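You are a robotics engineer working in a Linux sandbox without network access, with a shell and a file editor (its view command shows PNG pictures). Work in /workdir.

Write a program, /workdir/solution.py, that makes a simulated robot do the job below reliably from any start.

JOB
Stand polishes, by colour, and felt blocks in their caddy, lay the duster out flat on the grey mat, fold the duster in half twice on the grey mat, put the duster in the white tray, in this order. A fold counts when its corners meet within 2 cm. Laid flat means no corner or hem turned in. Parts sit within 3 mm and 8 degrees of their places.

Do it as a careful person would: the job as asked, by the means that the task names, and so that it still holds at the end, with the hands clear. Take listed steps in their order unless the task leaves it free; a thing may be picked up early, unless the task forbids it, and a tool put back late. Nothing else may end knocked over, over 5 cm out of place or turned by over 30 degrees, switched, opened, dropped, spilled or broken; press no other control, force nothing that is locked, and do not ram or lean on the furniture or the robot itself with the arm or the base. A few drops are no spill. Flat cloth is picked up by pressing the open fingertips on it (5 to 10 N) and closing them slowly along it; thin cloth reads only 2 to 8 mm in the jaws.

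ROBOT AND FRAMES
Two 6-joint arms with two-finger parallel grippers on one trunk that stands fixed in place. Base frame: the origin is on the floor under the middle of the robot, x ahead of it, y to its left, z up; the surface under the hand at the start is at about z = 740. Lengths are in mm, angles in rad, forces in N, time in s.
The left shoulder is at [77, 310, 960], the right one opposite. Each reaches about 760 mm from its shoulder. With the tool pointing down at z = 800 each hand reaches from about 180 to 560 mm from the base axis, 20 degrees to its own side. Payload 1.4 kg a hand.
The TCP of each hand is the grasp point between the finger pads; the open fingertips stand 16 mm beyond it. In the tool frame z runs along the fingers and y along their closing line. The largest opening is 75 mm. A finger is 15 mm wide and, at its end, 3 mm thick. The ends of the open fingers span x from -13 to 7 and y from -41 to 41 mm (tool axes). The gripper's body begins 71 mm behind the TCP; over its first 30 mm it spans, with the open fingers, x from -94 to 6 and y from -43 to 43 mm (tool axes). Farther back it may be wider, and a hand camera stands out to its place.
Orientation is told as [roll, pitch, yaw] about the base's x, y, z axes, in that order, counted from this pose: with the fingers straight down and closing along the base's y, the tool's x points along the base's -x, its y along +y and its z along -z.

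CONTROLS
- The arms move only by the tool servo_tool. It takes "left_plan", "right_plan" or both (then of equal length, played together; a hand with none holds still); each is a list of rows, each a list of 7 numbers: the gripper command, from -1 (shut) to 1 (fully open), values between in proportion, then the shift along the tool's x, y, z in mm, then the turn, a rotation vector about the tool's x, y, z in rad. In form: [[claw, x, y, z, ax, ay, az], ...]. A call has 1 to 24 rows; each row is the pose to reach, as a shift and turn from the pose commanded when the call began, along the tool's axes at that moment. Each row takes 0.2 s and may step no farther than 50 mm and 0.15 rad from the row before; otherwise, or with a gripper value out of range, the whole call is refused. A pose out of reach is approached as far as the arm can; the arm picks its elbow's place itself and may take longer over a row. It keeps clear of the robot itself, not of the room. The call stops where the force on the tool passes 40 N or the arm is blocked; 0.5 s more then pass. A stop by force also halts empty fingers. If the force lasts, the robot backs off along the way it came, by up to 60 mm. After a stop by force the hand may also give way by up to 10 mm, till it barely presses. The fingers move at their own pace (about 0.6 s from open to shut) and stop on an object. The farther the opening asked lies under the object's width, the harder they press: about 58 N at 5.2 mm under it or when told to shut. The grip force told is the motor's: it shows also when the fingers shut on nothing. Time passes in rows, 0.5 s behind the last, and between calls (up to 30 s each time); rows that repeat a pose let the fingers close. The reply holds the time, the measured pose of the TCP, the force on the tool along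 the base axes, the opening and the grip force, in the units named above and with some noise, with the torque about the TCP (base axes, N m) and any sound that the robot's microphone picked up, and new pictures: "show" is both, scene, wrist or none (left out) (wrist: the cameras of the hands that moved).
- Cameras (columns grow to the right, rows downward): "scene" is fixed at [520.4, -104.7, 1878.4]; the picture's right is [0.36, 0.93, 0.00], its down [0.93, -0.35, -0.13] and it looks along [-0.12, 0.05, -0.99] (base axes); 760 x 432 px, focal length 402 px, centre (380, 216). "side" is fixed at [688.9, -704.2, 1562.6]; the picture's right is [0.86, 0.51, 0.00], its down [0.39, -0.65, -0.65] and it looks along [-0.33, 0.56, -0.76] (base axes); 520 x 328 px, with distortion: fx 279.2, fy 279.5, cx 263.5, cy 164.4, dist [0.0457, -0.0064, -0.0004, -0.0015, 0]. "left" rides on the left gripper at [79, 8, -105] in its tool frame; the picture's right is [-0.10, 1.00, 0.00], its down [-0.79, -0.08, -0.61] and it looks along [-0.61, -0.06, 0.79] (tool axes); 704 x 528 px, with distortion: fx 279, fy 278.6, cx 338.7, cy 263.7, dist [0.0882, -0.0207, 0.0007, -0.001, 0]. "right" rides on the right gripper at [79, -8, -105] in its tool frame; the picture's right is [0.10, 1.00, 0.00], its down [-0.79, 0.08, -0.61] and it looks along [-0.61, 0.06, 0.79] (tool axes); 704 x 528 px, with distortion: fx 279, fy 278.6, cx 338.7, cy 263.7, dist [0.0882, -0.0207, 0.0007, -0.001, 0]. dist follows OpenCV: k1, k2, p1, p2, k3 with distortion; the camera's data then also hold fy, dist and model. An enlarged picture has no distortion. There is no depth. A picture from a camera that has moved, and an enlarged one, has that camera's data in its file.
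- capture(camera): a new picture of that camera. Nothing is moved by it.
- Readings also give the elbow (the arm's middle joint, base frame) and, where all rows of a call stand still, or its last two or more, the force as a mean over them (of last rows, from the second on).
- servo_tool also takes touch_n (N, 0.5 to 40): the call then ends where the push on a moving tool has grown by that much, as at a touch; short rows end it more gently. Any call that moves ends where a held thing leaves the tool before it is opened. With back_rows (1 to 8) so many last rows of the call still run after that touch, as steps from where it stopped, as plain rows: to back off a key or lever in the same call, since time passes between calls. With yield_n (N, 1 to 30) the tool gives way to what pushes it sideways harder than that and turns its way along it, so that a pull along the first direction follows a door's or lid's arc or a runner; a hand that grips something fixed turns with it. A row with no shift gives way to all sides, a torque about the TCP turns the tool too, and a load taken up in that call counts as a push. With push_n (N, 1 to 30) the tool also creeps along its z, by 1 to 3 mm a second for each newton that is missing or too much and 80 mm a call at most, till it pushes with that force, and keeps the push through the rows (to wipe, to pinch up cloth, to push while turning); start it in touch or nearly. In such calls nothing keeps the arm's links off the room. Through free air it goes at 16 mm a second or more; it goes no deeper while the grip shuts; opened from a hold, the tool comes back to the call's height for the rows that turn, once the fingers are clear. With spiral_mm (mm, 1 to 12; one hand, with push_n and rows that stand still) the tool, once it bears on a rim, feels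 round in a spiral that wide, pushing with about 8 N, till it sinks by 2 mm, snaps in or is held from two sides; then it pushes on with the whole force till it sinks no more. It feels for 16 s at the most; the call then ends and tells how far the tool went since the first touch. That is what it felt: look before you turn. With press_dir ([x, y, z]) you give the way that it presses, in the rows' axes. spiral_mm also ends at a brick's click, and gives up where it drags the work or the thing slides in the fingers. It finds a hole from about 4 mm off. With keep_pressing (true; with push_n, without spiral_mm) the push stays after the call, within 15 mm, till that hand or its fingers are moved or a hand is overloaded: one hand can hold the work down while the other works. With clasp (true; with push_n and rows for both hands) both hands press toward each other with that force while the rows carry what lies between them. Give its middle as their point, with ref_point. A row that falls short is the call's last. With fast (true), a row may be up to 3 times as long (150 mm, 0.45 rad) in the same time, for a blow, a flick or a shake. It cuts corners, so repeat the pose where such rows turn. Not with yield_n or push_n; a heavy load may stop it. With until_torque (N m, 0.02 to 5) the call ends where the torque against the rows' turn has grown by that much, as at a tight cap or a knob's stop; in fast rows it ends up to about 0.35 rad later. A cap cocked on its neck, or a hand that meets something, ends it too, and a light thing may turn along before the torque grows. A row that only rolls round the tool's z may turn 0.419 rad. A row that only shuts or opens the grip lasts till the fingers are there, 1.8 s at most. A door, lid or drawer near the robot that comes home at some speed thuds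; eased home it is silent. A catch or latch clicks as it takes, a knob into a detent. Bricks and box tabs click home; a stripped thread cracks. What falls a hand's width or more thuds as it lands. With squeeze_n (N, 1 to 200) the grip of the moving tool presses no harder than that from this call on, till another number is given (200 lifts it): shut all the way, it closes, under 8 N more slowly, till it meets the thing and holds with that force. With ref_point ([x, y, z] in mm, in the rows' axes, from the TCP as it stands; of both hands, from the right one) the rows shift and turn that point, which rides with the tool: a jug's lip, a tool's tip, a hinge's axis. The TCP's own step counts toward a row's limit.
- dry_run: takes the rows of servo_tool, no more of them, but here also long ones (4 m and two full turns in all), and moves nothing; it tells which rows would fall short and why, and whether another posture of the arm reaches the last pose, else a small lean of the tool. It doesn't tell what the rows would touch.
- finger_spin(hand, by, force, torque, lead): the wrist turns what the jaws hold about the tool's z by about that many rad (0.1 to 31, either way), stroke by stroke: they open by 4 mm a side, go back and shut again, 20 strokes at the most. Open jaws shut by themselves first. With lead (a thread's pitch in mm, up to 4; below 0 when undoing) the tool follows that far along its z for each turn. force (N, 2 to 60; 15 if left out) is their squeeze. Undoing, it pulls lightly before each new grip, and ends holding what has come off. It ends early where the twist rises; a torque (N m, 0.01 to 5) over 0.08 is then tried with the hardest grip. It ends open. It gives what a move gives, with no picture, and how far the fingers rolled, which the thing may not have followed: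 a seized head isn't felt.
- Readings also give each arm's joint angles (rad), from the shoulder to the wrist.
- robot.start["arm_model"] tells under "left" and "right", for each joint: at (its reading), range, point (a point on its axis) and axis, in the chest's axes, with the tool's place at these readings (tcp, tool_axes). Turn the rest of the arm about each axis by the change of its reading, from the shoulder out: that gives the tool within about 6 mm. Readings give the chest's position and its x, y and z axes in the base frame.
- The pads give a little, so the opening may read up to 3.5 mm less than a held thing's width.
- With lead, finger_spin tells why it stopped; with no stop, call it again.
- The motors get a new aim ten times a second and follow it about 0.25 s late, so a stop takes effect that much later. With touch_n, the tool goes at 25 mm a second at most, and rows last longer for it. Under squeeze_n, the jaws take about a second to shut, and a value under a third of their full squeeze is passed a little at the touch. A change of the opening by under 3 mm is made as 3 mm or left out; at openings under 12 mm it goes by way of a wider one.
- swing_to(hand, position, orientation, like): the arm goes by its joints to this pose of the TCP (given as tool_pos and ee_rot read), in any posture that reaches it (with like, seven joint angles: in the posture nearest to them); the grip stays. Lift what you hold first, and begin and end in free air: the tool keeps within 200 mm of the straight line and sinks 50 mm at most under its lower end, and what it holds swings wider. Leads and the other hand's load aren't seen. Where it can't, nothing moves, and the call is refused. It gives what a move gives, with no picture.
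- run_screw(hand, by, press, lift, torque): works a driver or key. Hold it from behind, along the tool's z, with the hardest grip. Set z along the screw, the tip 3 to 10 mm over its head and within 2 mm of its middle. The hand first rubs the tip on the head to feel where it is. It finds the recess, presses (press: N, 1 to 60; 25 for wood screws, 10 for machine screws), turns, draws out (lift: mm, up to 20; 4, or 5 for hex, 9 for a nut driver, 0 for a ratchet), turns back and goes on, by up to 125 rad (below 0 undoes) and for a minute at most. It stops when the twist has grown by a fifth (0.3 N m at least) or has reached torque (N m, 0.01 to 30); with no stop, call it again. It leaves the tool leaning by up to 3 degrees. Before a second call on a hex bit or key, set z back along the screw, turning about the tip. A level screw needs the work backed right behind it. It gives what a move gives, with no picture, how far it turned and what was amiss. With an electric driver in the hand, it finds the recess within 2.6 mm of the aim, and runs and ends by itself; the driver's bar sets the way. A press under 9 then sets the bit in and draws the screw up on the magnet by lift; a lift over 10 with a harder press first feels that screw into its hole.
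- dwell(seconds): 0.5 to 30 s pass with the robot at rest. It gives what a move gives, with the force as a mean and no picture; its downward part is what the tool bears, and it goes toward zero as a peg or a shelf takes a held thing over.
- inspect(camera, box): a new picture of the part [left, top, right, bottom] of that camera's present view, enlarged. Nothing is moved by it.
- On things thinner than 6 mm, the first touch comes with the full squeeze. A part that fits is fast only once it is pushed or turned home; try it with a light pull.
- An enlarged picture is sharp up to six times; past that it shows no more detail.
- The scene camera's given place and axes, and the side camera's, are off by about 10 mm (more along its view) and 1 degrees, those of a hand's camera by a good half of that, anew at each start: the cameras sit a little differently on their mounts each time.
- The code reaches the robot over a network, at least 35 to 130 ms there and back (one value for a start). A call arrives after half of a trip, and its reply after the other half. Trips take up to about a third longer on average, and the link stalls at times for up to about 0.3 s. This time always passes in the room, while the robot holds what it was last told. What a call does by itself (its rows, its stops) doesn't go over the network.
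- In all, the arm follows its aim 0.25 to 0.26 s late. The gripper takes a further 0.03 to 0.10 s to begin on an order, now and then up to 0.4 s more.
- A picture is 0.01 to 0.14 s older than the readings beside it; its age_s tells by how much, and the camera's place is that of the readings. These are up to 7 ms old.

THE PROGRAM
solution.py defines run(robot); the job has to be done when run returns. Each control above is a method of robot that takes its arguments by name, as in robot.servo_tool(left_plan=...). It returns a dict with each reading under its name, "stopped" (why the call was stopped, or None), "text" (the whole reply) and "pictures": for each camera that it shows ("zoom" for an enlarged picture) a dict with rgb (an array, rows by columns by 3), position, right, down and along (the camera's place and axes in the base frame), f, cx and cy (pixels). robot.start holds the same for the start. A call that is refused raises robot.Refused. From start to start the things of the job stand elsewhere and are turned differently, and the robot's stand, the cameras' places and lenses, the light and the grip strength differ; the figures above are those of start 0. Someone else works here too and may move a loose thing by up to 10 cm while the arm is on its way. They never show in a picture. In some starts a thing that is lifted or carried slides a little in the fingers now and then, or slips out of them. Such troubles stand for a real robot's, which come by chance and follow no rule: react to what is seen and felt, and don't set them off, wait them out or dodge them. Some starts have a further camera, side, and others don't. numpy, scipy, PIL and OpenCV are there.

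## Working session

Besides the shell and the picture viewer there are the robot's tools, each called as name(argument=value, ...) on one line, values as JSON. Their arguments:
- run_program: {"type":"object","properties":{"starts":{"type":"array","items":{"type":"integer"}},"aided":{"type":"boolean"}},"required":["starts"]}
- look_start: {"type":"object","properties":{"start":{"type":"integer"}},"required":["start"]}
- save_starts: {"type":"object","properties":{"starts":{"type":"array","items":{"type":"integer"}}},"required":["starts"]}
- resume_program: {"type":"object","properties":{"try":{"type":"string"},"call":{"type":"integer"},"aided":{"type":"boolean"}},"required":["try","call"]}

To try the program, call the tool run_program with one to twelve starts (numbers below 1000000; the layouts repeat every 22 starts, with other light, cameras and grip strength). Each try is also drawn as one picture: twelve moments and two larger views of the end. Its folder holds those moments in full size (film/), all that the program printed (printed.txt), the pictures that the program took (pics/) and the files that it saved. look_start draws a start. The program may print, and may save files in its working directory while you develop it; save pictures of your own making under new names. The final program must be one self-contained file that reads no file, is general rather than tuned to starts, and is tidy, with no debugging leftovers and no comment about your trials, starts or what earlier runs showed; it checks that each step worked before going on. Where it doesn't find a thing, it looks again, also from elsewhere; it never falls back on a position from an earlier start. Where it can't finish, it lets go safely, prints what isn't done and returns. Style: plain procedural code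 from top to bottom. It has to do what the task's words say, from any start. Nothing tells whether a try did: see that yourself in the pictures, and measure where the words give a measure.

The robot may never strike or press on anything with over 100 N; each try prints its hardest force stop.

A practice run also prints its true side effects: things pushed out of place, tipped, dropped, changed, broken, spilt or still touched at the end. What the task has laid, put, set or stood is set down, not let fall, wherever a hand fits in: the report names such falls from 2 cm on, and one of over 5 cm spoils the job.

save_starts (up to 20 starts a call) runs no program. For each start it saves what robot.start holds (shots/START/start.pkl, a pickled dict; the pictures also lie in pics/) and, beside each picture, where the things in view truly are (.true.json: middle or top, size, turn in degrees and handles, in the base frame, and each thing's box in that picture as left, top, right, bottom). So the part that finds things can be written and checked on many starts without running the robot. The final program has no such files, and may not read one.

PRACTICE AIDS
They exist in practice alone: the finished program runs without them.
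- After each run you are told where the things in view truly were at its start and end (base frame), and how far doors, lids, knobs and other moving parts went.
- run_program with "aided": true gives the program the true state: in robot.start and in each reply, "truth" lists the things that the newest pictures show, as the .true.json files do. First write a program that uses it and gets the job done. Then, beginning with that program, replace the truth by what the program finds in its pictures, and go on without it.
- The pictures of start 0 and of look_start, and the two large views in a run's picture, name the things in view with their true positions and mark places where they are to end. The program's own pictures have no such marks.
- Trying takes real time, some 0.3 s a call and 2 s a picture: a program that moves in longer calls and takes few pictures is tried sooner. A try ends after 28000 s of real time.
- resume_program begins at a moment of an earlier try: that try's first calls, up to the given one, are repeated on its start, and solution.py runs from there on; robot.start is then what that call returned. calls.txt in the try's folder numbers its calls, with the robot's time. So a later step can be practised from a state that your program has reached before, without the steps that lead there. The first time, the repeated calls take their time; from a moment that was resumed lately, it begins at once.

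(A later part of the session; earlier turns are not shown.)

```bash
cd /workdir/dev; cat src/00_head.py src/10_geometry.py src/20_arm.py src/30_motion.py
```

```text
"""Stand the polishes and felt blocks in their caddy, lay the duster out on the
mat, fold it twice and put it in the tray.

All places are kept in a frame tied to the grey mat. The scene camera and both
arms are first calibrated against the mat's edges and grid; every later step is
aimed from fresh pictures and checked in pictures afterwards.
"""
import itertools
import re

import cv2
import numpy as np
from scipy.ndimage import gaussian_filter, map_coordinates
from scipy.optimize import least_squares
from scipy.spatial.transform import Rotation

HANDS = ("left", "right")
SIDE = {"left": 1, "right": -1}
BENCH_Z = 740.0
MAT_Z = 742.0
MAT_HALF = 190.0
GRID_PITCH = 40.0
FULL_OPENING = 75.0
TIP_REACH = 16.0
UP = np.array([0.0, 0.0, 1.0])
SMALL_STEP = np.array([12.0, 12.0, 12.0, 0.05, 0.05, 0.05])

STATE = {}
ARMS = {}


class Unfinished(Exception):
    """A step of the job could not be done."""


# Outlines of the hand in its tool frame, with a margin; a finger's y counts from its pad.
FINGER_HULL = [(x, y, z) for z, xs, ys in ((19, (-8, 8), (-3, 6)), (-72, (-42, 12), (-3, 32))) for x in xs for y in ys]
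PALM_HULL = list(itertools.product((-60, 10), (-62, 62), (-66, -100)))


# ---------------------------------------------------------------- geometry

def unit(v):
    return np.asarray(v, float) / np.linalg.norm(v)


def rot(vector):
    return cv2.Rodrigues(np.asarray(vector, float))[0]


def rot_vector(matrix):
    return Rotation.from_matrix(matrix).as_rotvec()


def pose(matrix=np.eye(3), place=(0, 0, 0)):
    out = np.eye(4)
    out[:3, :3], out[:3, 3] = matrix, place
    return out


def inverse(frame):
    return pose(frame[:3, :3].T, -frame[:3, :3].T @ frame[:3, 3])


def apply(frame, points):
    return np.asarray(points, float) @ frame[:3, :3].T + frame[:3, 3]


def shifted(frame, shift):
    return pose(frame[:3, :3], frame[:3, 3] + shift)


def nudged(frame, step):
    """The frame shifted by step[:3] and turned about its origin by step[3:]."""
    return pose(rot(step[3:]) @ frame[:3, :3], frame[:3, 3] + step[:3])


def gap(start, end):
    """The step that nudges one frame into another."""
    return np.r_[end[:3, 3] - start[:3, 3], rot_vector(end[:3, :3] @ start[:3, :3].T)]


def blend(start, end, share):
    return nudged(start, gap(start, end) * share)


def wrapped(angle, period=2 * np.pi):
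    return (angle + period / 2) % period - period / 2


def heading(v):
    return np.arctan2(v[1], v[0])


def direction(angle):
    return np.array([np.cos(angle), np.sin(angle)])


def at(xy, z):
    return np.array([xy[0], xy[1], z], float)


def flat_pose(xy, z, yaw):
    return pose(rot(UP * yaw), at(xy, z))


def tool_pose(place, yaw=0.0, tilt=0.0, roll=0.0):
    """Fingers down, closing across the heading yaw, their tips swung ahead by tilt."""
    turn = rot(UP * yaw) @ rot([0, -tilt, 0]) @ rot([roll, 0, 0])
    return pose(turn @ np.diag([-1.0, 1.0, -1.0]), place)


def yaw_of(tool):
    return heading(tool[:3, 1]) - np.pi / 2


def squared_up(matrix):
    u, _, v = np.linalg.svd(matrix)
    return u @ v


# ---------------------------------------------------------------- arm model

JOINTS = [0, 1, 3, 4, 5, 6]
# Where the last two joints cross, in the tool frame.
WRIST = np.array([-44.0, 0.0, -166.0])
# Expected size of each error of an arm: joint zeros, sag under the arm's own
# weight, place and lean of its foot, and place and turn of the tool on it.
ERROR_SCALE = np.r_[[0.04] * 6, 0.001, 0.004, 0.006, [20.0] * 3, [0.012] * 3, [3.0] * 3, [0.012] * 3]


def set_up_arm(hand):
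    start = STATE["reply"]
    model = start["arm_model"][hand]
    chest = pose(squared_up(np.array(start["chest axes"]).T), start["chest position"])
    arm = ARMS[hand] = {
        "zero": np.array(model["at"])[JOINTS],
        "range": np.array(model["range"])[JOINTS],
        "points": apply(chest, np.array(model["point"])[JOINTS]),
        "axes": np.array([chest[:3, :3] @ unit(model["axis"][j]) for j in JOINTS]),
        "tool": chest @ pose(squared_up(np.array(model["tool_axes"]).T), model["tcp"]),
        "errors": np.zeros(len(ERROR_SCALE)),
        "sightings": [],
        "opening": FULL_OPENING,
    }
    arm["command"] = read_pose(hand)
    arm["told_mount"] = inverse(arm["command"]) @ camera_pose(start["pictures"][hand])
    arm["mount"] = arm["told_mount"]


def chain(hand, q):
    """Tool pose, joint points and joint axes of the ideal arm."""
    arm = ARMS[hand]
    turn, shift = np.eye(3), np.zeros(3)
    points, axes = np.empty((6, 3)), np.empty((6, 3))
    for j, angle in enumerate(q - arm["zero"]):
        points[j], axes[j] = turn @ arm["points"][j] + shift, turn @ arm["axes"][j]
        turn = turn @ rot(arm["axes"][j] * angle)
        shift = points[j] - turn @ arm["points"][j]
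    return pose(turn, shift) @ arm["tool"], points, axes


def weight_torques(hand, q):
    """Rough torques (N m) of the arm's own weight on its three pitch joints."""
    tool, points, axes = chain(hand, q)
    middles = np.array([points[1:3].mean(0), points[2:4].mean(0), apply(tool, [-45, 0, -135])])
    moments = [np.cross(middles[j - 1:] - points[j], -UP * 0.00981) @ axes[j] for j in (1, 2, 3)]
    return np.array([m @ np.array([1.4, 1.0, 1.5])[j:] for j, m in enumerate(moments)])


def true_pose(hand, q, errors=None, torques=None):
    """Where the tool really is when the joints read q."""
    e = ARMS[hand]["errors"] if errors is None else errors
    torques = weight_torques(hand, q) if torques is None else torques
    tool = chain(hand, q + e[:6] + np.r_[0, e[6:9] * torques, 0, 0])[0]
    foot = pose(place=ARMS[hand]["points"][0])
    return nudged(foot, e[9:15]) @ inverse(foot) @ tool @ pose(rot(e[18:21]), e[15:18])


def ideal_joints(hand, goal, q):
    """Joint angles of the ideal arm for a pose, and whether they reach it."""
    low, high = ARMS[hand]["range"].T
    last = np.inf
    for _ in range(30):
        tool, points, axes = chain(hand, q)
        miss = gap(tool, goal) * [1, 1, 1, 200, 200, 200]
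        size = np.linalg.norm(miss)
        if size < 0.05 or abs(last - size) < 0.002 * size:
            break
        last = size
        jacobian = np.vstack([np.cross(axes, tool[:3, 3] - points).T, 200 * axes.T])
        step = np.linalg.solve(jacobian.T @ jacobian + 16 * np.eye(6), jacobian.T @ miss)
        q = np.clip(q + step * min(1, 0.5 / np.abs(step).max()), low, high)
    return q, size < 0.3


def first_guess(hand, goal):
    arm = ARMS[hand]
    bearing = heading(apply(goal, WRIST) - arm["points"][0])
    home = heading(arm["points"][3] - arm["points"][0])
    swivel = arm["zero"][0] + (bearing - home) * arm["axes"][0, 2]
    twist = np.clip(wrapped(yaw_of(goal) - bearing) * arm["axes"][5, 2], -1.9, 1.9)
    return np.array([swivel, 0.7, 1.6, 0.7, np.pi / 2, twist])


def joints_for(hand, goal, q=None):
    """Joint readings that truly put the tool at goal, and whether it is in reach."""
    q, reached = ideal_joints(hand, goal, first_guess(hand, goal) if q is None else q)
    for _ in range(3):
        aim = chain(hand, q)[0] @ inverse(true_pose(hand, q)) @ goal
        q, reached = ideal_joints(hand, aim, q)
    return q, reached


def joint_margin(hand, q):
    """Distance (rad) to the nearest joint stop or to the stretched elbow."""
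    low, high = ARMS[hand]["range"].T
    return min((q - low).min(), (high - q).min(), q[2] - 0.42)


def in_reach(hand, tool, margin=0.04):
    wrist = apply(tool, WRIST) - ARMS[hand]["points"][0]
    radial = at(unit(wrist[:2]), 0)
    last_link = unit(radial * (tool[:3, 2] @ radial) + UP * tool[2, 2])
    if np.linalg.norm(wrist - 74 * last_link - 20 * radial - 41 * UP) > 540:
        return False
    q, reached = joints_for(hand, tool)
    return reached and joint_margin(hand, q) > margin


def read_joints(hand):
    reply = STATE["reply"]
    q = np.array(reply[hand + "_joint angles"])[JOINTS]
    tool = chain(hand, q)[0]
    place = 0.3 * tool[:3, 3] + 0.7 * np.array(reply[hand + "_tool_pos"])
    return ideal_joints(hand, pose(tool[:3, :3], place), q)[0]


def read_pose(hand):
    return chain(hand, read_joints(hand))[0]


def where(hand):
    return true_pose(hand, read_joints(hand))


def width(hand):
    return STATE["reply"][hand + "_gripper_width"]


# ---------------------------------------------------------------- motion

def play(aims, openings=None, **options):
    """Send rows of reading-frame poses, 24 to a call; tell why they stopped, if so.

    A stop only because a held thing shifted or left is passed over: what the
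    fingers hold is judged from their opening and from pictures.
    """
    count, first = len(next(iter(aims.values()))), 0
    while first < count:
        if max(rows_between(ARMS[hand]["command"], frames[first], 47) for hand, frames in aims.items()) > 1:
            follow({hand: [frames[first]] for hand, frames in aims.items()}, 20)
        plans, last = {}, min(first + 24, count) - 1
        for hand, frames in aims.items():
            arm = ARMS[hand]
            jaws = openings[hand] if openings else [arm["opening"]] * count
            steps = [inverse(arm["command"]) @ frame for frame in frames[first:last + 1]]
            plans[hand + "_plan"] = [
                [float(np.clip(2 * jaw / FULL_OPENING - 1, -1, 1)), *step[:3, 3].round(3).tolist(),
                 *rot_vector(step[:3, :3]).round(5).tolist()] for jaw, step in zip(jaws[first:], steps)]
        reply = STATE["reply"] = STATE["robot"].servo_tool(**plans, **options)
        stop = reply["stopped"]
        row = re.search(r"row (\d+)", stop or "")
        last = min(last, first + int(row.group(1)) - 1) if row else last
        for hand, frames in aims.items():
            fell_short = re.search(hand + r" hand out of reach.*row %d\b" % (last - first + 1), reply["text"])
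            astray = np.linalg.norm(gap(read_pose(hand), frames[last]) * [1, 1, 1, 120, 120, 120]) > 60
            ARMS[hand]["command"] = read_pose(hand) if stop or fell_short or astray else frames[last]
            if openings:
                ARMS[hand]["opening"] = openings[hand][last]
        if stop and "left the tool" not in stop:
            return stop
        first = last + 1
    return None


def rows_between(start, end, speed):
    step = gap(start, end)
    return max(np.linalg.norm(step[:3]) / speed, np.linalg.norm(step[3:]) / (0.045 + speed * 0.002))


def follow(paths, speed=30.0, **options):
    """Run through reading-frame poses at about speed mm a row, easing in and out."""
    paths = {hand: [ARMS[hand]["command"], *frames] for hand, frames in paths.items()}
    legs = np.max([[rows_between(a, b, speed) for a, b in zip(frames, frames[1:])]
                   for frames in paths.values()], axis=0) + 1e-6
    marks = np.r_[0, np.cumsum(legs)]
    rows = int(np.ceil(marks[-1] + 1.4))
    pace = np.minimum(1, np.minimum(np.arange(rows) + 1, rows - np.arange(rows)) / 2.5)
    places = np.interp(np.cumsum(pace) / pace.sum() * marks[-1], marks, np.arange(len(marks)))
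    spots = [(min(int(p), len(legs) - 1), p - min(int(p), len(legs) - 1)) for p in places]
    return play({hand: [blend(frames[i], frames[i + 1], share) for i, share in spots]
                 for hand, frames in paths.items()}, **options)


def reading_for(hand, goal):
    """The pose to command so that the tool truly comes to goal."""
    q = joints_for(hand, goal)[0]
    return chain(hand, q)[0] @ inverse(true_pose(hand, q)) @ goal


def move(paths, speed=30.0, **options):
    """Move one hand or both in straight lines through true poses."""
    return follow({hand: [reading_for(hand, goal) for goal in goals]
                   for hand, goals in paths.items()}, speed, **options)


def travel(goals, speed=40.0):
    """Move through free air by the joints, never lower than the lower end."""
    paths = {}
    for hand, goal in goals.items():
        start, end = read_joints(hand), joints_for(hand, goal)[0]
        frames = [chain(hand, start + (end - start) * share)[0] for share in np.linspace(0, 1, 9)]
        floor = min(frames[0][2, 3], frames[-1][2, 3])
        paths[hand] = [shifted(frame, UP * max(0, floor - frame[2, 3])) for frame in frames[1:]]
    return follow(paths, speed)


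def settle(aims, within=0.8, tries=5):
    """Work against the joints' friction until the readings meet the aims."""
    for _ in range(tries):
        misses = {hand: gap(read_pose(hand), aim) for hand, aim in aims.items()}
        misses = {hand: miss for hand, miss in misses.items()
                  if np.linalg.norm(miss * [1, 1, 0.6, 60, 60, 60]) > within}
        if not misses or play({hand: [nudged(ARMS[hand]["command"], np.clip(miss, -SMALL_STEP, SMALL_STEP))]
                               for hand, miss in misses.items()}):
            return


def set_jaws(openings, rows=1, **options):
    """Bring the fingers to these openings over so many rows, the tools at rest."""
    ramps = {hand: [*np.linspace(ARMS[hand]["opening"], opening, rows + 1)[1:], opening]
             for hand, opening in openings.items()}
    return play({hand: [ARMS[hand]["command"]] * (rows + 1) for hand in openings}, ramps, **options)


def park(*hands):
    """Fold arms back beside the robot's plate, out of the scene camera's way."""
    rises = {hand: where(hand) for hand in hands if where(hand)[2, 3] < 925}
    if rises:
        travel({hand: raised(hand, tool, 935) for hand, tool in rises.items()})
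    travel({hand: true_pose(hand, np.array([-SIDE[hand] * 1.2, -0.3, 2.0, 1.3, np.pi / 2, 0])) for hand in hands})


def raised(hand, tool, height):
    """The pose straight above, drawn toward the shoulder as far as reach demands."""
    inward = at(unit(ARMS[hand]["points"][0, :2] - tool[:2, 3]), 0)
    for back in range(0, 200, 15):
        goal = shifted(tool, UP * (height - tool[2, 3]) + inward * back)
        if in_reach(hand, goal, 0.02):
            break
    return goal
```

```bash
cd /workdir/dev; cat src/33_clearance.py src/35_touch.py src/40_camera.py src/50_calibration.py
```

```text
# ---------------------------------------------------------------- clearance

def block(place, yaw, half, top, radius=0.0, bottom=BENCH_Z):
    """An upright obstacle: a rectangle, grown by a radius."""
    return np.array([place[0], place[1], yaw, half[0], half[1], radius, bottom, top], float)


def hand_spheres(hand, opening):
    """The hand as balls (x, y, z, radius) in its tool frame."""
    finger = [(x, r - 0.5, z, r) for z, r, xs in ((13, 3, (-6, 0, 5)), (3, 4.5, (-13, -5, 3)), (-8, 6, (-21, -10, 1)),
                                                 (-22, 9, (-34, -18, -2)), (-42, 13, (-58, -32, -5)),
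                                                 (-58, 15, (-83, -45, -6))) for x in xs]
    balls = [(x, side * (opening / 2 + y), z, r) for x, y, z, r in finger for side in (1, -1)]
    balls += [(x, y, -80, 17) for x in (-80, -45, -10) for y in (-30, 0, 30)]
    balls += [(-45, 0, -115, 34), (-45, 0, -175, 42), (5, 0, -122, 14), (40, 0, -122, 14),
              (86, 8 * SIDE[hand], -118, 24)]
    return np.array(balls, float)


def room(balls, tool, obstacles):
    """The least gap between balls that ride on a tool and some obstacles."""
    centres = apply(tool, balls[:, :3])
    x, y, yaw, half_x, half_y, radius, bottom, top = np.array(obstacles).T[:, :, None]
    local = (centres[:, 0] - x + 1j * (centres[:, 1] - y)) * np.exp(-1j * yaw)
    aside = box_distance(np.abs(local.real) - half_x, np.abs(local.imag) - half_y) - radius
    above = np.maximum(bottom - centres[:, 2], centres[:, 2] - top)
    return (box_distance(aside, above) - balls[:, 3]).min()


def box_distance(a, b):
    """Signed distance from a box, given how far a point lies beyond two of its faces."""
    return np.hypot(np.maximum(a, 0), np.maximum(b, 0)) + np.minimum(np.maximum(a, b), 0)


def fixtures():
    """The robot's own trunk and shoulders, and the walls beyond the bench's left and far edges."""
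    middle = STATE["mat"][:2, 3]
    return [block((0, 0), 0, (175, 420), 895), block((0, 0), 0, (125, 370), 1050),
            block(middle + [0, 750], 0, (900, 100), 2000), block(middle + [460, 0], 0, (100, 900), 2000)]


def workable(hand, tools, opening):
    """Whether a hand reaches all these poses and stays clear of what stands about."""
    obstacles = fixtures() + STATE.get("standing", [])
    return all(room(hand_spheres(hand, opening), tool, obstacles) > 10 and in_reach(hand, tool) for tool in tools)


def arm_spheres(hand, tool, opening):
    """A hand and its forearm as balls (x, y, z, radius) in the room."""
    balls, points = hand_spheres(hand, opening), chain(hand, joints_for(hand, tool)[0])[1]
    forearm = [[*points[3] + (points[2] - points[3]) * share, 48] for share in np.linspace(0, 1, 8)]
    return np.vstack([np.c_[apply(tool, balls[:, :3]), balls[:, 3]], forearm])


def gap_between_arms(tools, opening):
    a, b = (arm_spheres(hand, tools[hand], opening) for hand in HANDS)
    return (np.linalg.norm(a[:, None, :3] - b[None, :, :3], axis=2) - a[:, None, 3] - b[None, :, 3]).min()


def bearing_to(hand, place):
    return heading(np.asarray(place)[:2] - ARMS[hand]["points"][0, :2])


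JOINT_STIFFNESS = np.array([75.0, 75.0, 80.0, 10.0, 10.0, 10.0])


def tip_point(tilt):
    """The lowest point of the fingertips, in the tool frame."""
    return np.array([7 * np.clip(tilt / 0.1, -1, 1), 0, TIP_REACH])


def tip_pose(place, yaw, tilt):
    """The tool pose that puts the lowest point of the fingertips at a place."""
    tool = tool_pose([0, 0, 0], yaw, tilt)
    return shifted(tool, place - apply(tool, tip_point(tilt)))


def pressing(hand, goal, force):
    """The pose to command so that the soft arm, resting at goal, presses down with a force."""
    q = joints_for(hand, goal)[0]
    tool, points, axes = chain(hand, q)
    torques = np.cross(axes, apply(tool, [0, 0, TIP_REACH]) - points) @ (-UP * force / 1000)
    return chain(hand, q + torques / JOINT_STIFFNESS)[0]


# ---------------------------------------------------------------- pictures

def camera_pose(picture):
    axes = np.array([picture["right"], picture["down"], picture["along"]]).T
    return pose(squared_up(axes), picture["position"])


def project(view, points, camera=None):
    """Pixels of points in a view."""
    camera = view["pose"] if camera is None else camera
    local = (np.asarray(points, float) - camera[:3, 3]) @ camera[:3, :3]
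    depth = np.maximum(local[..., 2], 1e-3)
    x, y = local[..., 0] / depth, local[..., 1] / depth
    if view.get("dist") is not None:
        k1, k2, p1, p2, k3 = view["dist"]
        r = np.minimum(x * x + y * y, 3.0)
        gain = 1 + r * (k1 + r * (k2 + r * k3))
        x, y = (x * gain + 2 * p1 * x * y + p2 * (r + 2 * x * x),
                y * gain + p1 * (r + 2 * y * y) + 2 * p2 * x * y)
    pixels = np.stack([view["cx"] + view["f"] * x, view["cy"] + view.get("fy", view["f"]) * y], -1)
    return np.clip(pixels, -1e4, 1e4)


def inside(view, pixels, margin=3):
    rows, columns = view["rgb"].shape[:2]
    return ((pixels >= margin) & (pixels < [columns - 1 - margin, rows - 1 - margin])).all(-1)


def sample(image, pixels):
    return map_coordinates(image, [pixels[..., 1], pixels[..., 0]], order=1, mode="nearest")


def log_colours(view, blur=0.7):
    return np.log(gaussian_filter(view["rgb"].astype(np.float32), (blur, blur, 0)) + 4)


def greenness(logs):
    return logs[..., 1] - 0.3 * logs[..., 0] - 0.7 * logs[..., 2]


def plan_grid(low, high, z, step):
    """Points of a level rectangle; rows run along x, columns along y."""
    x, y = np.meshgrid(np.arange(low[0], high[0], step), np.arange(low[1], high[1], step), indexing="ij")
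    return np.stack([x, y, np.full_like(x, z, dtype=float)], -1)


def from_above(view, image, points):
    """A view's image redrawn on a grid of points, and where the view holds them."""
    pixels = project(view, points).astype(np.float32)
    plan = cv2.remap(image, pixels[..., 0], pixels[..., 1], cv2.INTER_LINEAR, borderMode=cv2.BORDER_REPLICATE)
    return plan, inside(view, pixels, 1)


def scene_view(low=None, high=None, top=MAT_Z):
    """A picture from the scene camera, enlarged to a rectangle of the bench if one is given."""
    if low is None:
        picture = STATE["robot"].capture(camera="scene")["pictures"]["scene"]
    else:
        whole = STATE["scene"]
        pixels = project(whole, list(itertools.product((low[0], high[0]), (low[1], high[1]), (BENCH_Z, top))))
        size = np.array(whole["rgb"].shape[1::-1])
        first = np.clip(np.floor(pixels.min(0)), 0, size - 24)
        last = np.clip(np.ceil(pixels.max(0)), first + 24, size)
        picture = STATE["robot"].inspect(camera="scene", box=[int(v) for v in (*first, *last)])["pictures"]["zoom"]
    return dict(picture, pose=STATE["scene"]["pose"])


def hand_view(hand):
    """A picture from a hand's camera, with the camera's calibrated pose."""
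    picture = STATE["robot"].capture(camera=hand)["pictures"][hand]
    q = read_joints(hand)
    return dict(picture, pose=true_pose(hand, q) @ ARMS[hand]["mount"], joints=q, hand=hand)


def clear_of_gripper(view, pixels):
    """Which pixels of a view lie in the picture and off the hand's own outline."""
    free = inside(view, pixels, 5)
    if "hand" in view:
        half = width(view["hand"]) / 2
        mask = np.zeros(view["rgb"].shape[:2], np.uint8)
        fingers = [[(x, s * (half + y), z) for x, y, z in FINGER_HULL] for s in (1, -1)]
        for hull in [*fingers, PALM_HULL]:
            outline = project(view, hull, ARMS[view["hand"]]["mount"])
            cv2.fillConvexPoly(mask, cv2.convexHull(np.round(outline).astype(np.int32)), 1)
        mask[int(project(view, PALM_HULL, ARMS[view["hand"]]["mount"])[:, 1].max()):] = 1
        free[free] = mask[pixels[free][:, 1].astype(int), pixels[free][:, 0].astype(int)] == 0
    return free


def find_edges(view, image, points, along, toward, reach, ridge=False):
    """Seek, across each piece of a projected line, the strongest rise (or ridge).

    A rise counts in the direction toward. Returns the points that could be
    sought, the pixels found, the normals in the picture and the strengths.
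    """
    pixels = project(view, points)
    keep = clear_of_gripper(view, pixels)
    points, pixels = points[keep], pixels[keep]
    tangent = project(view, points + along[keep]) - pixels
    tangent /= np.linalg.norm(tangent, axis=1, keepdims=True) + 1e-9
    normal = np.c_[-tangent[:, 1], tangent[:, 0]]
    normal *= np.sign((normal * (project(view, points + toward[keep]) - pixels)).sum(1))[:, None]
    offsets = np.arange(-reach - 2.5, reach + 2.6, 0.5)
    line = pixels[:, None] + offsets[None, :, None] * normal[:, None]
    profile = np.mean([sample(image, line + k * tangent[:, None]) for k in (-2.5, -1.2, 0, 1.2, 2.5)], axis=0)
    if ridge:
        before, after = profile[:, :-10], profile[:, 10:]
        response = profile[:, 5:-5] - 0.5 * np.maximum(before, after) - 0.25 * (before + after)
    else:
        response = profile[:, 8:-2] - profile[:, 2:-8]
    best = response[:, 1:-1].argmax(1) + 1
    a, b, c = (response[np.arange(len(best)), best + k] for k in (-1, 0, 1))
    offset = offsets[5:-5][best] + 0.25 * np.clip((a - c) / np.minimum(a - 2 * b + c, -1e-9), -1, 1)
    return points, pixels + offset[:, None] * normal, normal, b


def robust_fit(residuals, start, prior, scale):
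    """Gauss-Newton fit of a step vector; prior is its expected size about zero."""
    step = np.array(start, float)
    for _ in range(4):
        miss = residuals(step)
        nudges = np.diag(prior * 1e-3)
        jacobian = np.stack([(residuals(step + n) - miss) / n.sum() for n in nudges], 1)
        weights = 1 / (scale * (1 + (miss / scale) ** 2)) ** 2
        hessian = jacobian.T @ (jacobian * weights[:, None]) + np.diag(prior ** -2.0)
        step -= np.linalg.solve(hessian, jacobian.T @ (weights * miss) + step / prior ** 2)
    return step, residuals(step), hessian


def fit_camera(view, seek, stages, prior):
    """Refit a view's pose to lines of known place; gives the misses and the fit's firmness."""
    start, step = view["pose"], np.zeros(6)
    for reach, scale in stages:
        points, found, normals = seek(reach)
        step, miss, hessian = robust_fit(
            lambda s: ((project(view, points, nudged(start, s)) - found) * normals).sum(1), step, prior, scale)
        view["pose"] = nudged(start, step)
    return miss, hessian


def strong(findings):
    """Join results of find_edges, each with its least strength."""
    kept = [[part[found[3] > least] for part in found[:3]] for found, least in findings]
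    return [np.concatenate(parts) for parts in zip(*kept)]


# ---------------------------------------------------------------- calibration

# Where the very ends of the open fingers show, in the tool frame.
TIP_MARK = np.array([7.0, 39.4, 16.0])


def mat_lines():
    """Points, directions and normals along the mat's edges and along its grid lines."""
    edges, grid = [], []
    for turn in (rot(UP * k * np.pi / 2) for k in range(4)):
        edges += [[turn @ [MAT_HALF, a, 0], turn[:, 1], turn[:, 0]] for a in np.arange(-176, 177, 8)]
        grid += [[turn @ [g, a + part, 0], turn[:, 1], turn[:, 0]] for g in np.arange(20, 141, GRID_PITCH)
                 for a in np.arange(-180, 180, GRID_PITCH) for part in (10, 20, 30)]
    mat = STATE["mat"]
    return [(apply(mat, lines[:, 0]), lines[:, 1] @ mat[:3, :3].T, lines[:, 2] @ mat[:3, :3].T)
            for lines in (np.array(edges), np.array(grid))]


def search_mat(view, low, high, yaws):
    """The best place and turn of the mat's square in a view, and how well it matches."""
    step, half = 4.0, MAT_HALF + 28
    points = plan_grid(np.array(low) - half, np.array(high) + half, MAT_Z, step)
    plan, seen = from_above(view, greenness(log_colours(view)), points)
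    seen &= clear_of_gripper(view, project(view, points))
    low_green, high_green = np.percentile(plan[seen], [15, 70])
    plan = (np.clip((plan - low_green) / max(high_green - low_green, 0.1), 0, 1) - 0.5) * seen
    offsets = plan_grid((-half, -half), (half + 1, half + 1), 0, step)
    best = (-np.inf,)
    for yaw in yaws:
        depth = np.abs(offsets @ rot(UP * yaw))[..., :2].max(-1) - MAT_HALF
        pattern = np.sign(depth) * (np.abs(depth) < 20) - 0.1 * (depth < -20)
        match = cv2.matchTemplate(plan.astype(np.float32), pattern.astype(np.float32), cv2.TM_CCORR)
        row, column = np.unravel_index(match.argmax(), match.shape)
        score = 2 * match.max() / np.abs(pattern).sum()
        if score > best[0]:
            best = (score, flat_pose(points[row, column, :2] + half, MAT_Z, yaw))
    return best


def fit_to_mat(view, reach, prior):
    """Refit a view's pose to the mat; gives the fit's firmness, or None if it is poor."""
    logs = log_colours(view)
    green, light = greenness(logs), logs.mean(-1)
    edges, grid = mat_lines()

    def seek(within):
        findings = [(find_edges(view, green, *edges, within), 0.06)]
        if within < 8:
            findings.append((find_edges(view, light, *grid, within, ridge=True), 0.025))
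        return strong(findings)

    stages = [(r, r / 2.5) for r in (24, 14, 9, 6, 4, 2.5, 2) if r <= reach]
    miss, hessian = fit_camera(view, seek, stages, np.array(prior))
    good = np.abs(miss) < 1
    return hessian if good.sum() > 110 and good.mean() > 0.7 else None


def calibrate_scene_camera():
    """Find the mat, which fixes the frame, and fit the scene camera's pose to it."""
    for _ in range(3):
        picture = STATE["robot"].capture(camera="scene")["pictures"]["scene"]
        STATE["scene"] = dict(picture, pose=camera_pose(picture))
        score, STATE["mat"] = search_mat(STATE["scene"], (280, -350), (680, 450), np.radians(np.arange(-44, 45, 2)))
        middle = STATE["mat"][:2, 3]
        view = scene_view(middle - 205, middle + 205)
        if score > 0.3 and fit_to_mat(view, 14, [10, 10, 15, 0.02, 0.02, 0.02]) is not None:
            STATE["scene"]["pose"] = view["pose"]
            return
        travel({hand: tool_pose([150, SIDE[hand] * 480, 1000], SIDE[hand] * 0.9) for hand in HANDS})
    raise Unfinished("the grey mat was not found")


def finger_tips(views):
    """Pixels of the two open fingers' ends, from the mean of views with differing backgrounds."""
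    light = np.log(np.mean([view["rgb"].mean(-1) for view in views], axis=0) + 4)
    tips = []
    for side in (1, -1):
        guess = project(views[0], TIP_MARK * [1, side, 1], ARMS[views[0]["hand"]]["told_mount"])
        left, top = np.round(guess).astype(int) - 30
        patch = cv2.resize(light[top:top + 60, left:left + 60], None, fx=4, fy=4, interpolation=cv2.INTER_CUBIC)
        dark = patch < (np.percentile(patch, 3) + np.median(patch[:60])) / 2
        labels = cv2.connectedComponents(dark.astype(np.uint8))[1]
        bottom = labels[-1][labels[-1] > 0]
        if not len(bottom):
            return None
        rows, columns = np.nonzero(labels == np.bincount(bottom).argmax())
        end = rows < rows.min() + 10
        tips.append([left + (columns[end].mean() + 0.5) / 4 - 0.5, top + rows.min() / 4 - 0.5])
    return np.array(tips)


def fit_mount(hand, views):
    """Find where the hand's camera really sits relative to the fingers."""
    arm, tips = ARMS[hand], finger_tips(views)
    if tips is not None:
        marks = [TIP_MARK, TIP_MARK * [1, -1, 1]]
        prior = np.array([4, 4, 4, 0.006, 0.006, 0.006])
        fit = least_squares(lambda s: np.r_[
            (project(views[0], marks, nudged(arm["told_mount"], s)) - tips).ravel() / 0.5, s / prior], np.zeros(6))
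        if fit.cost < 15:
            arm["mount"] = nudged(arm["told_mount"], fit.x)


def fit_arm(hand):
    """Fit the arm's errors to all sightings of its camera's true pose."""
    arm = ARMS[hand]

    def residuals(scaled):
        misses = [s["weight"] @ gap(s["pose"], true_pose(hand, s["joints"], scaled * ERROR_SCALE, s["torques"])
                                    @ arm["mount"]) for s in arm["sightings"]]
        return np.r_[np.concatenate([m / (1 + m @ m / 40) ** 0.25 for m in misses]), scaled]

    arm["errors"] = least_squares(residuals, arm["errors"] / ERROR_SCALE, max_nfev=12).x * ERROR_SCALE


def add_sighting(view, hessian):
    """Keep a view's fitted pose as evidence of its arm's errors."""
    spread = np.linalg.inv(hessian) + np.diag(np.array([0.7, 0.7, 0.7, 0.003, 0.003, 0.003]) ** 2)
    ARMS[view["hand"]]["sightings"].append({
        "pose": view["pose"], "joints": view["joints"], "torques": weight_torques(view["hand"], view["joints"]),
        "weight": np.linalg.cholesky(np.linalg.inv(spread)).T})


def calibrate_arm(hand):
    """Look at the mat from a spread of postures and fit the arm's errors."""
    arm, side, middle = ARMS[hand], SIDE[hand], STATE["mat"][:2, 3]
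    views = []
    for ahead, aside, height, turn, tilt in [
            (-80, 60, 945, 0.5, 0.0), (-120, 100, 900, 1.0, 0.0), (-110, -60, 860, 0.9, -0.1),
            (-10, -70, 860, -0.5, 0.3), (90, 0, 880, 0.0, 0.5), (70, 70, 870, 1.0, 0.3),
            (0, 40, 830, -0.9, 0.1), (-90, 40, 840, -0.2, 0.2), (-40, 80, 930, 0.4, 0.3)]:
        place = at(middle + [ahead, side * aside], height)
        yaw = heading(place - arm["points"][0]) + side * turn
        travel({hand: raised(hand, tool_pose(place, yaw, tilt), height)})
        STATE["reply"] = STATE["robot"].dwell(seconds=0.5)
        view = hand_view(hand)
        views.append(view)
        if len(arm["sightings"]) < 2:
            yaws = yaw_of(STATE["mat"]) + np.radians(np.arange(-8, 9, 2))
            view["pose"] = STATE["mat"] @ inverse(search_mat(view, middle - 90, middle + 90, yaws)[1]) @ view["pose"]
            hessian = fit_to_mat(view, 24, [30, 30, 20, 0.08, 0.08, 0.08])
        else:
            hessian = fit_to_mat(view, 14, [8, 8, 8, 0.03, 0.03, 0.03])
        if hessian is not None:
            add_sighting(view, hessian)
            fit_arm(hand)
    if len(arm["sightings"]) < 4:
        raise Unfinished(f"the {hand} hand's camera could not make out the mat")
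    fit_mount(hand, views)
    fit_arm(hand)
    park(hand)
```

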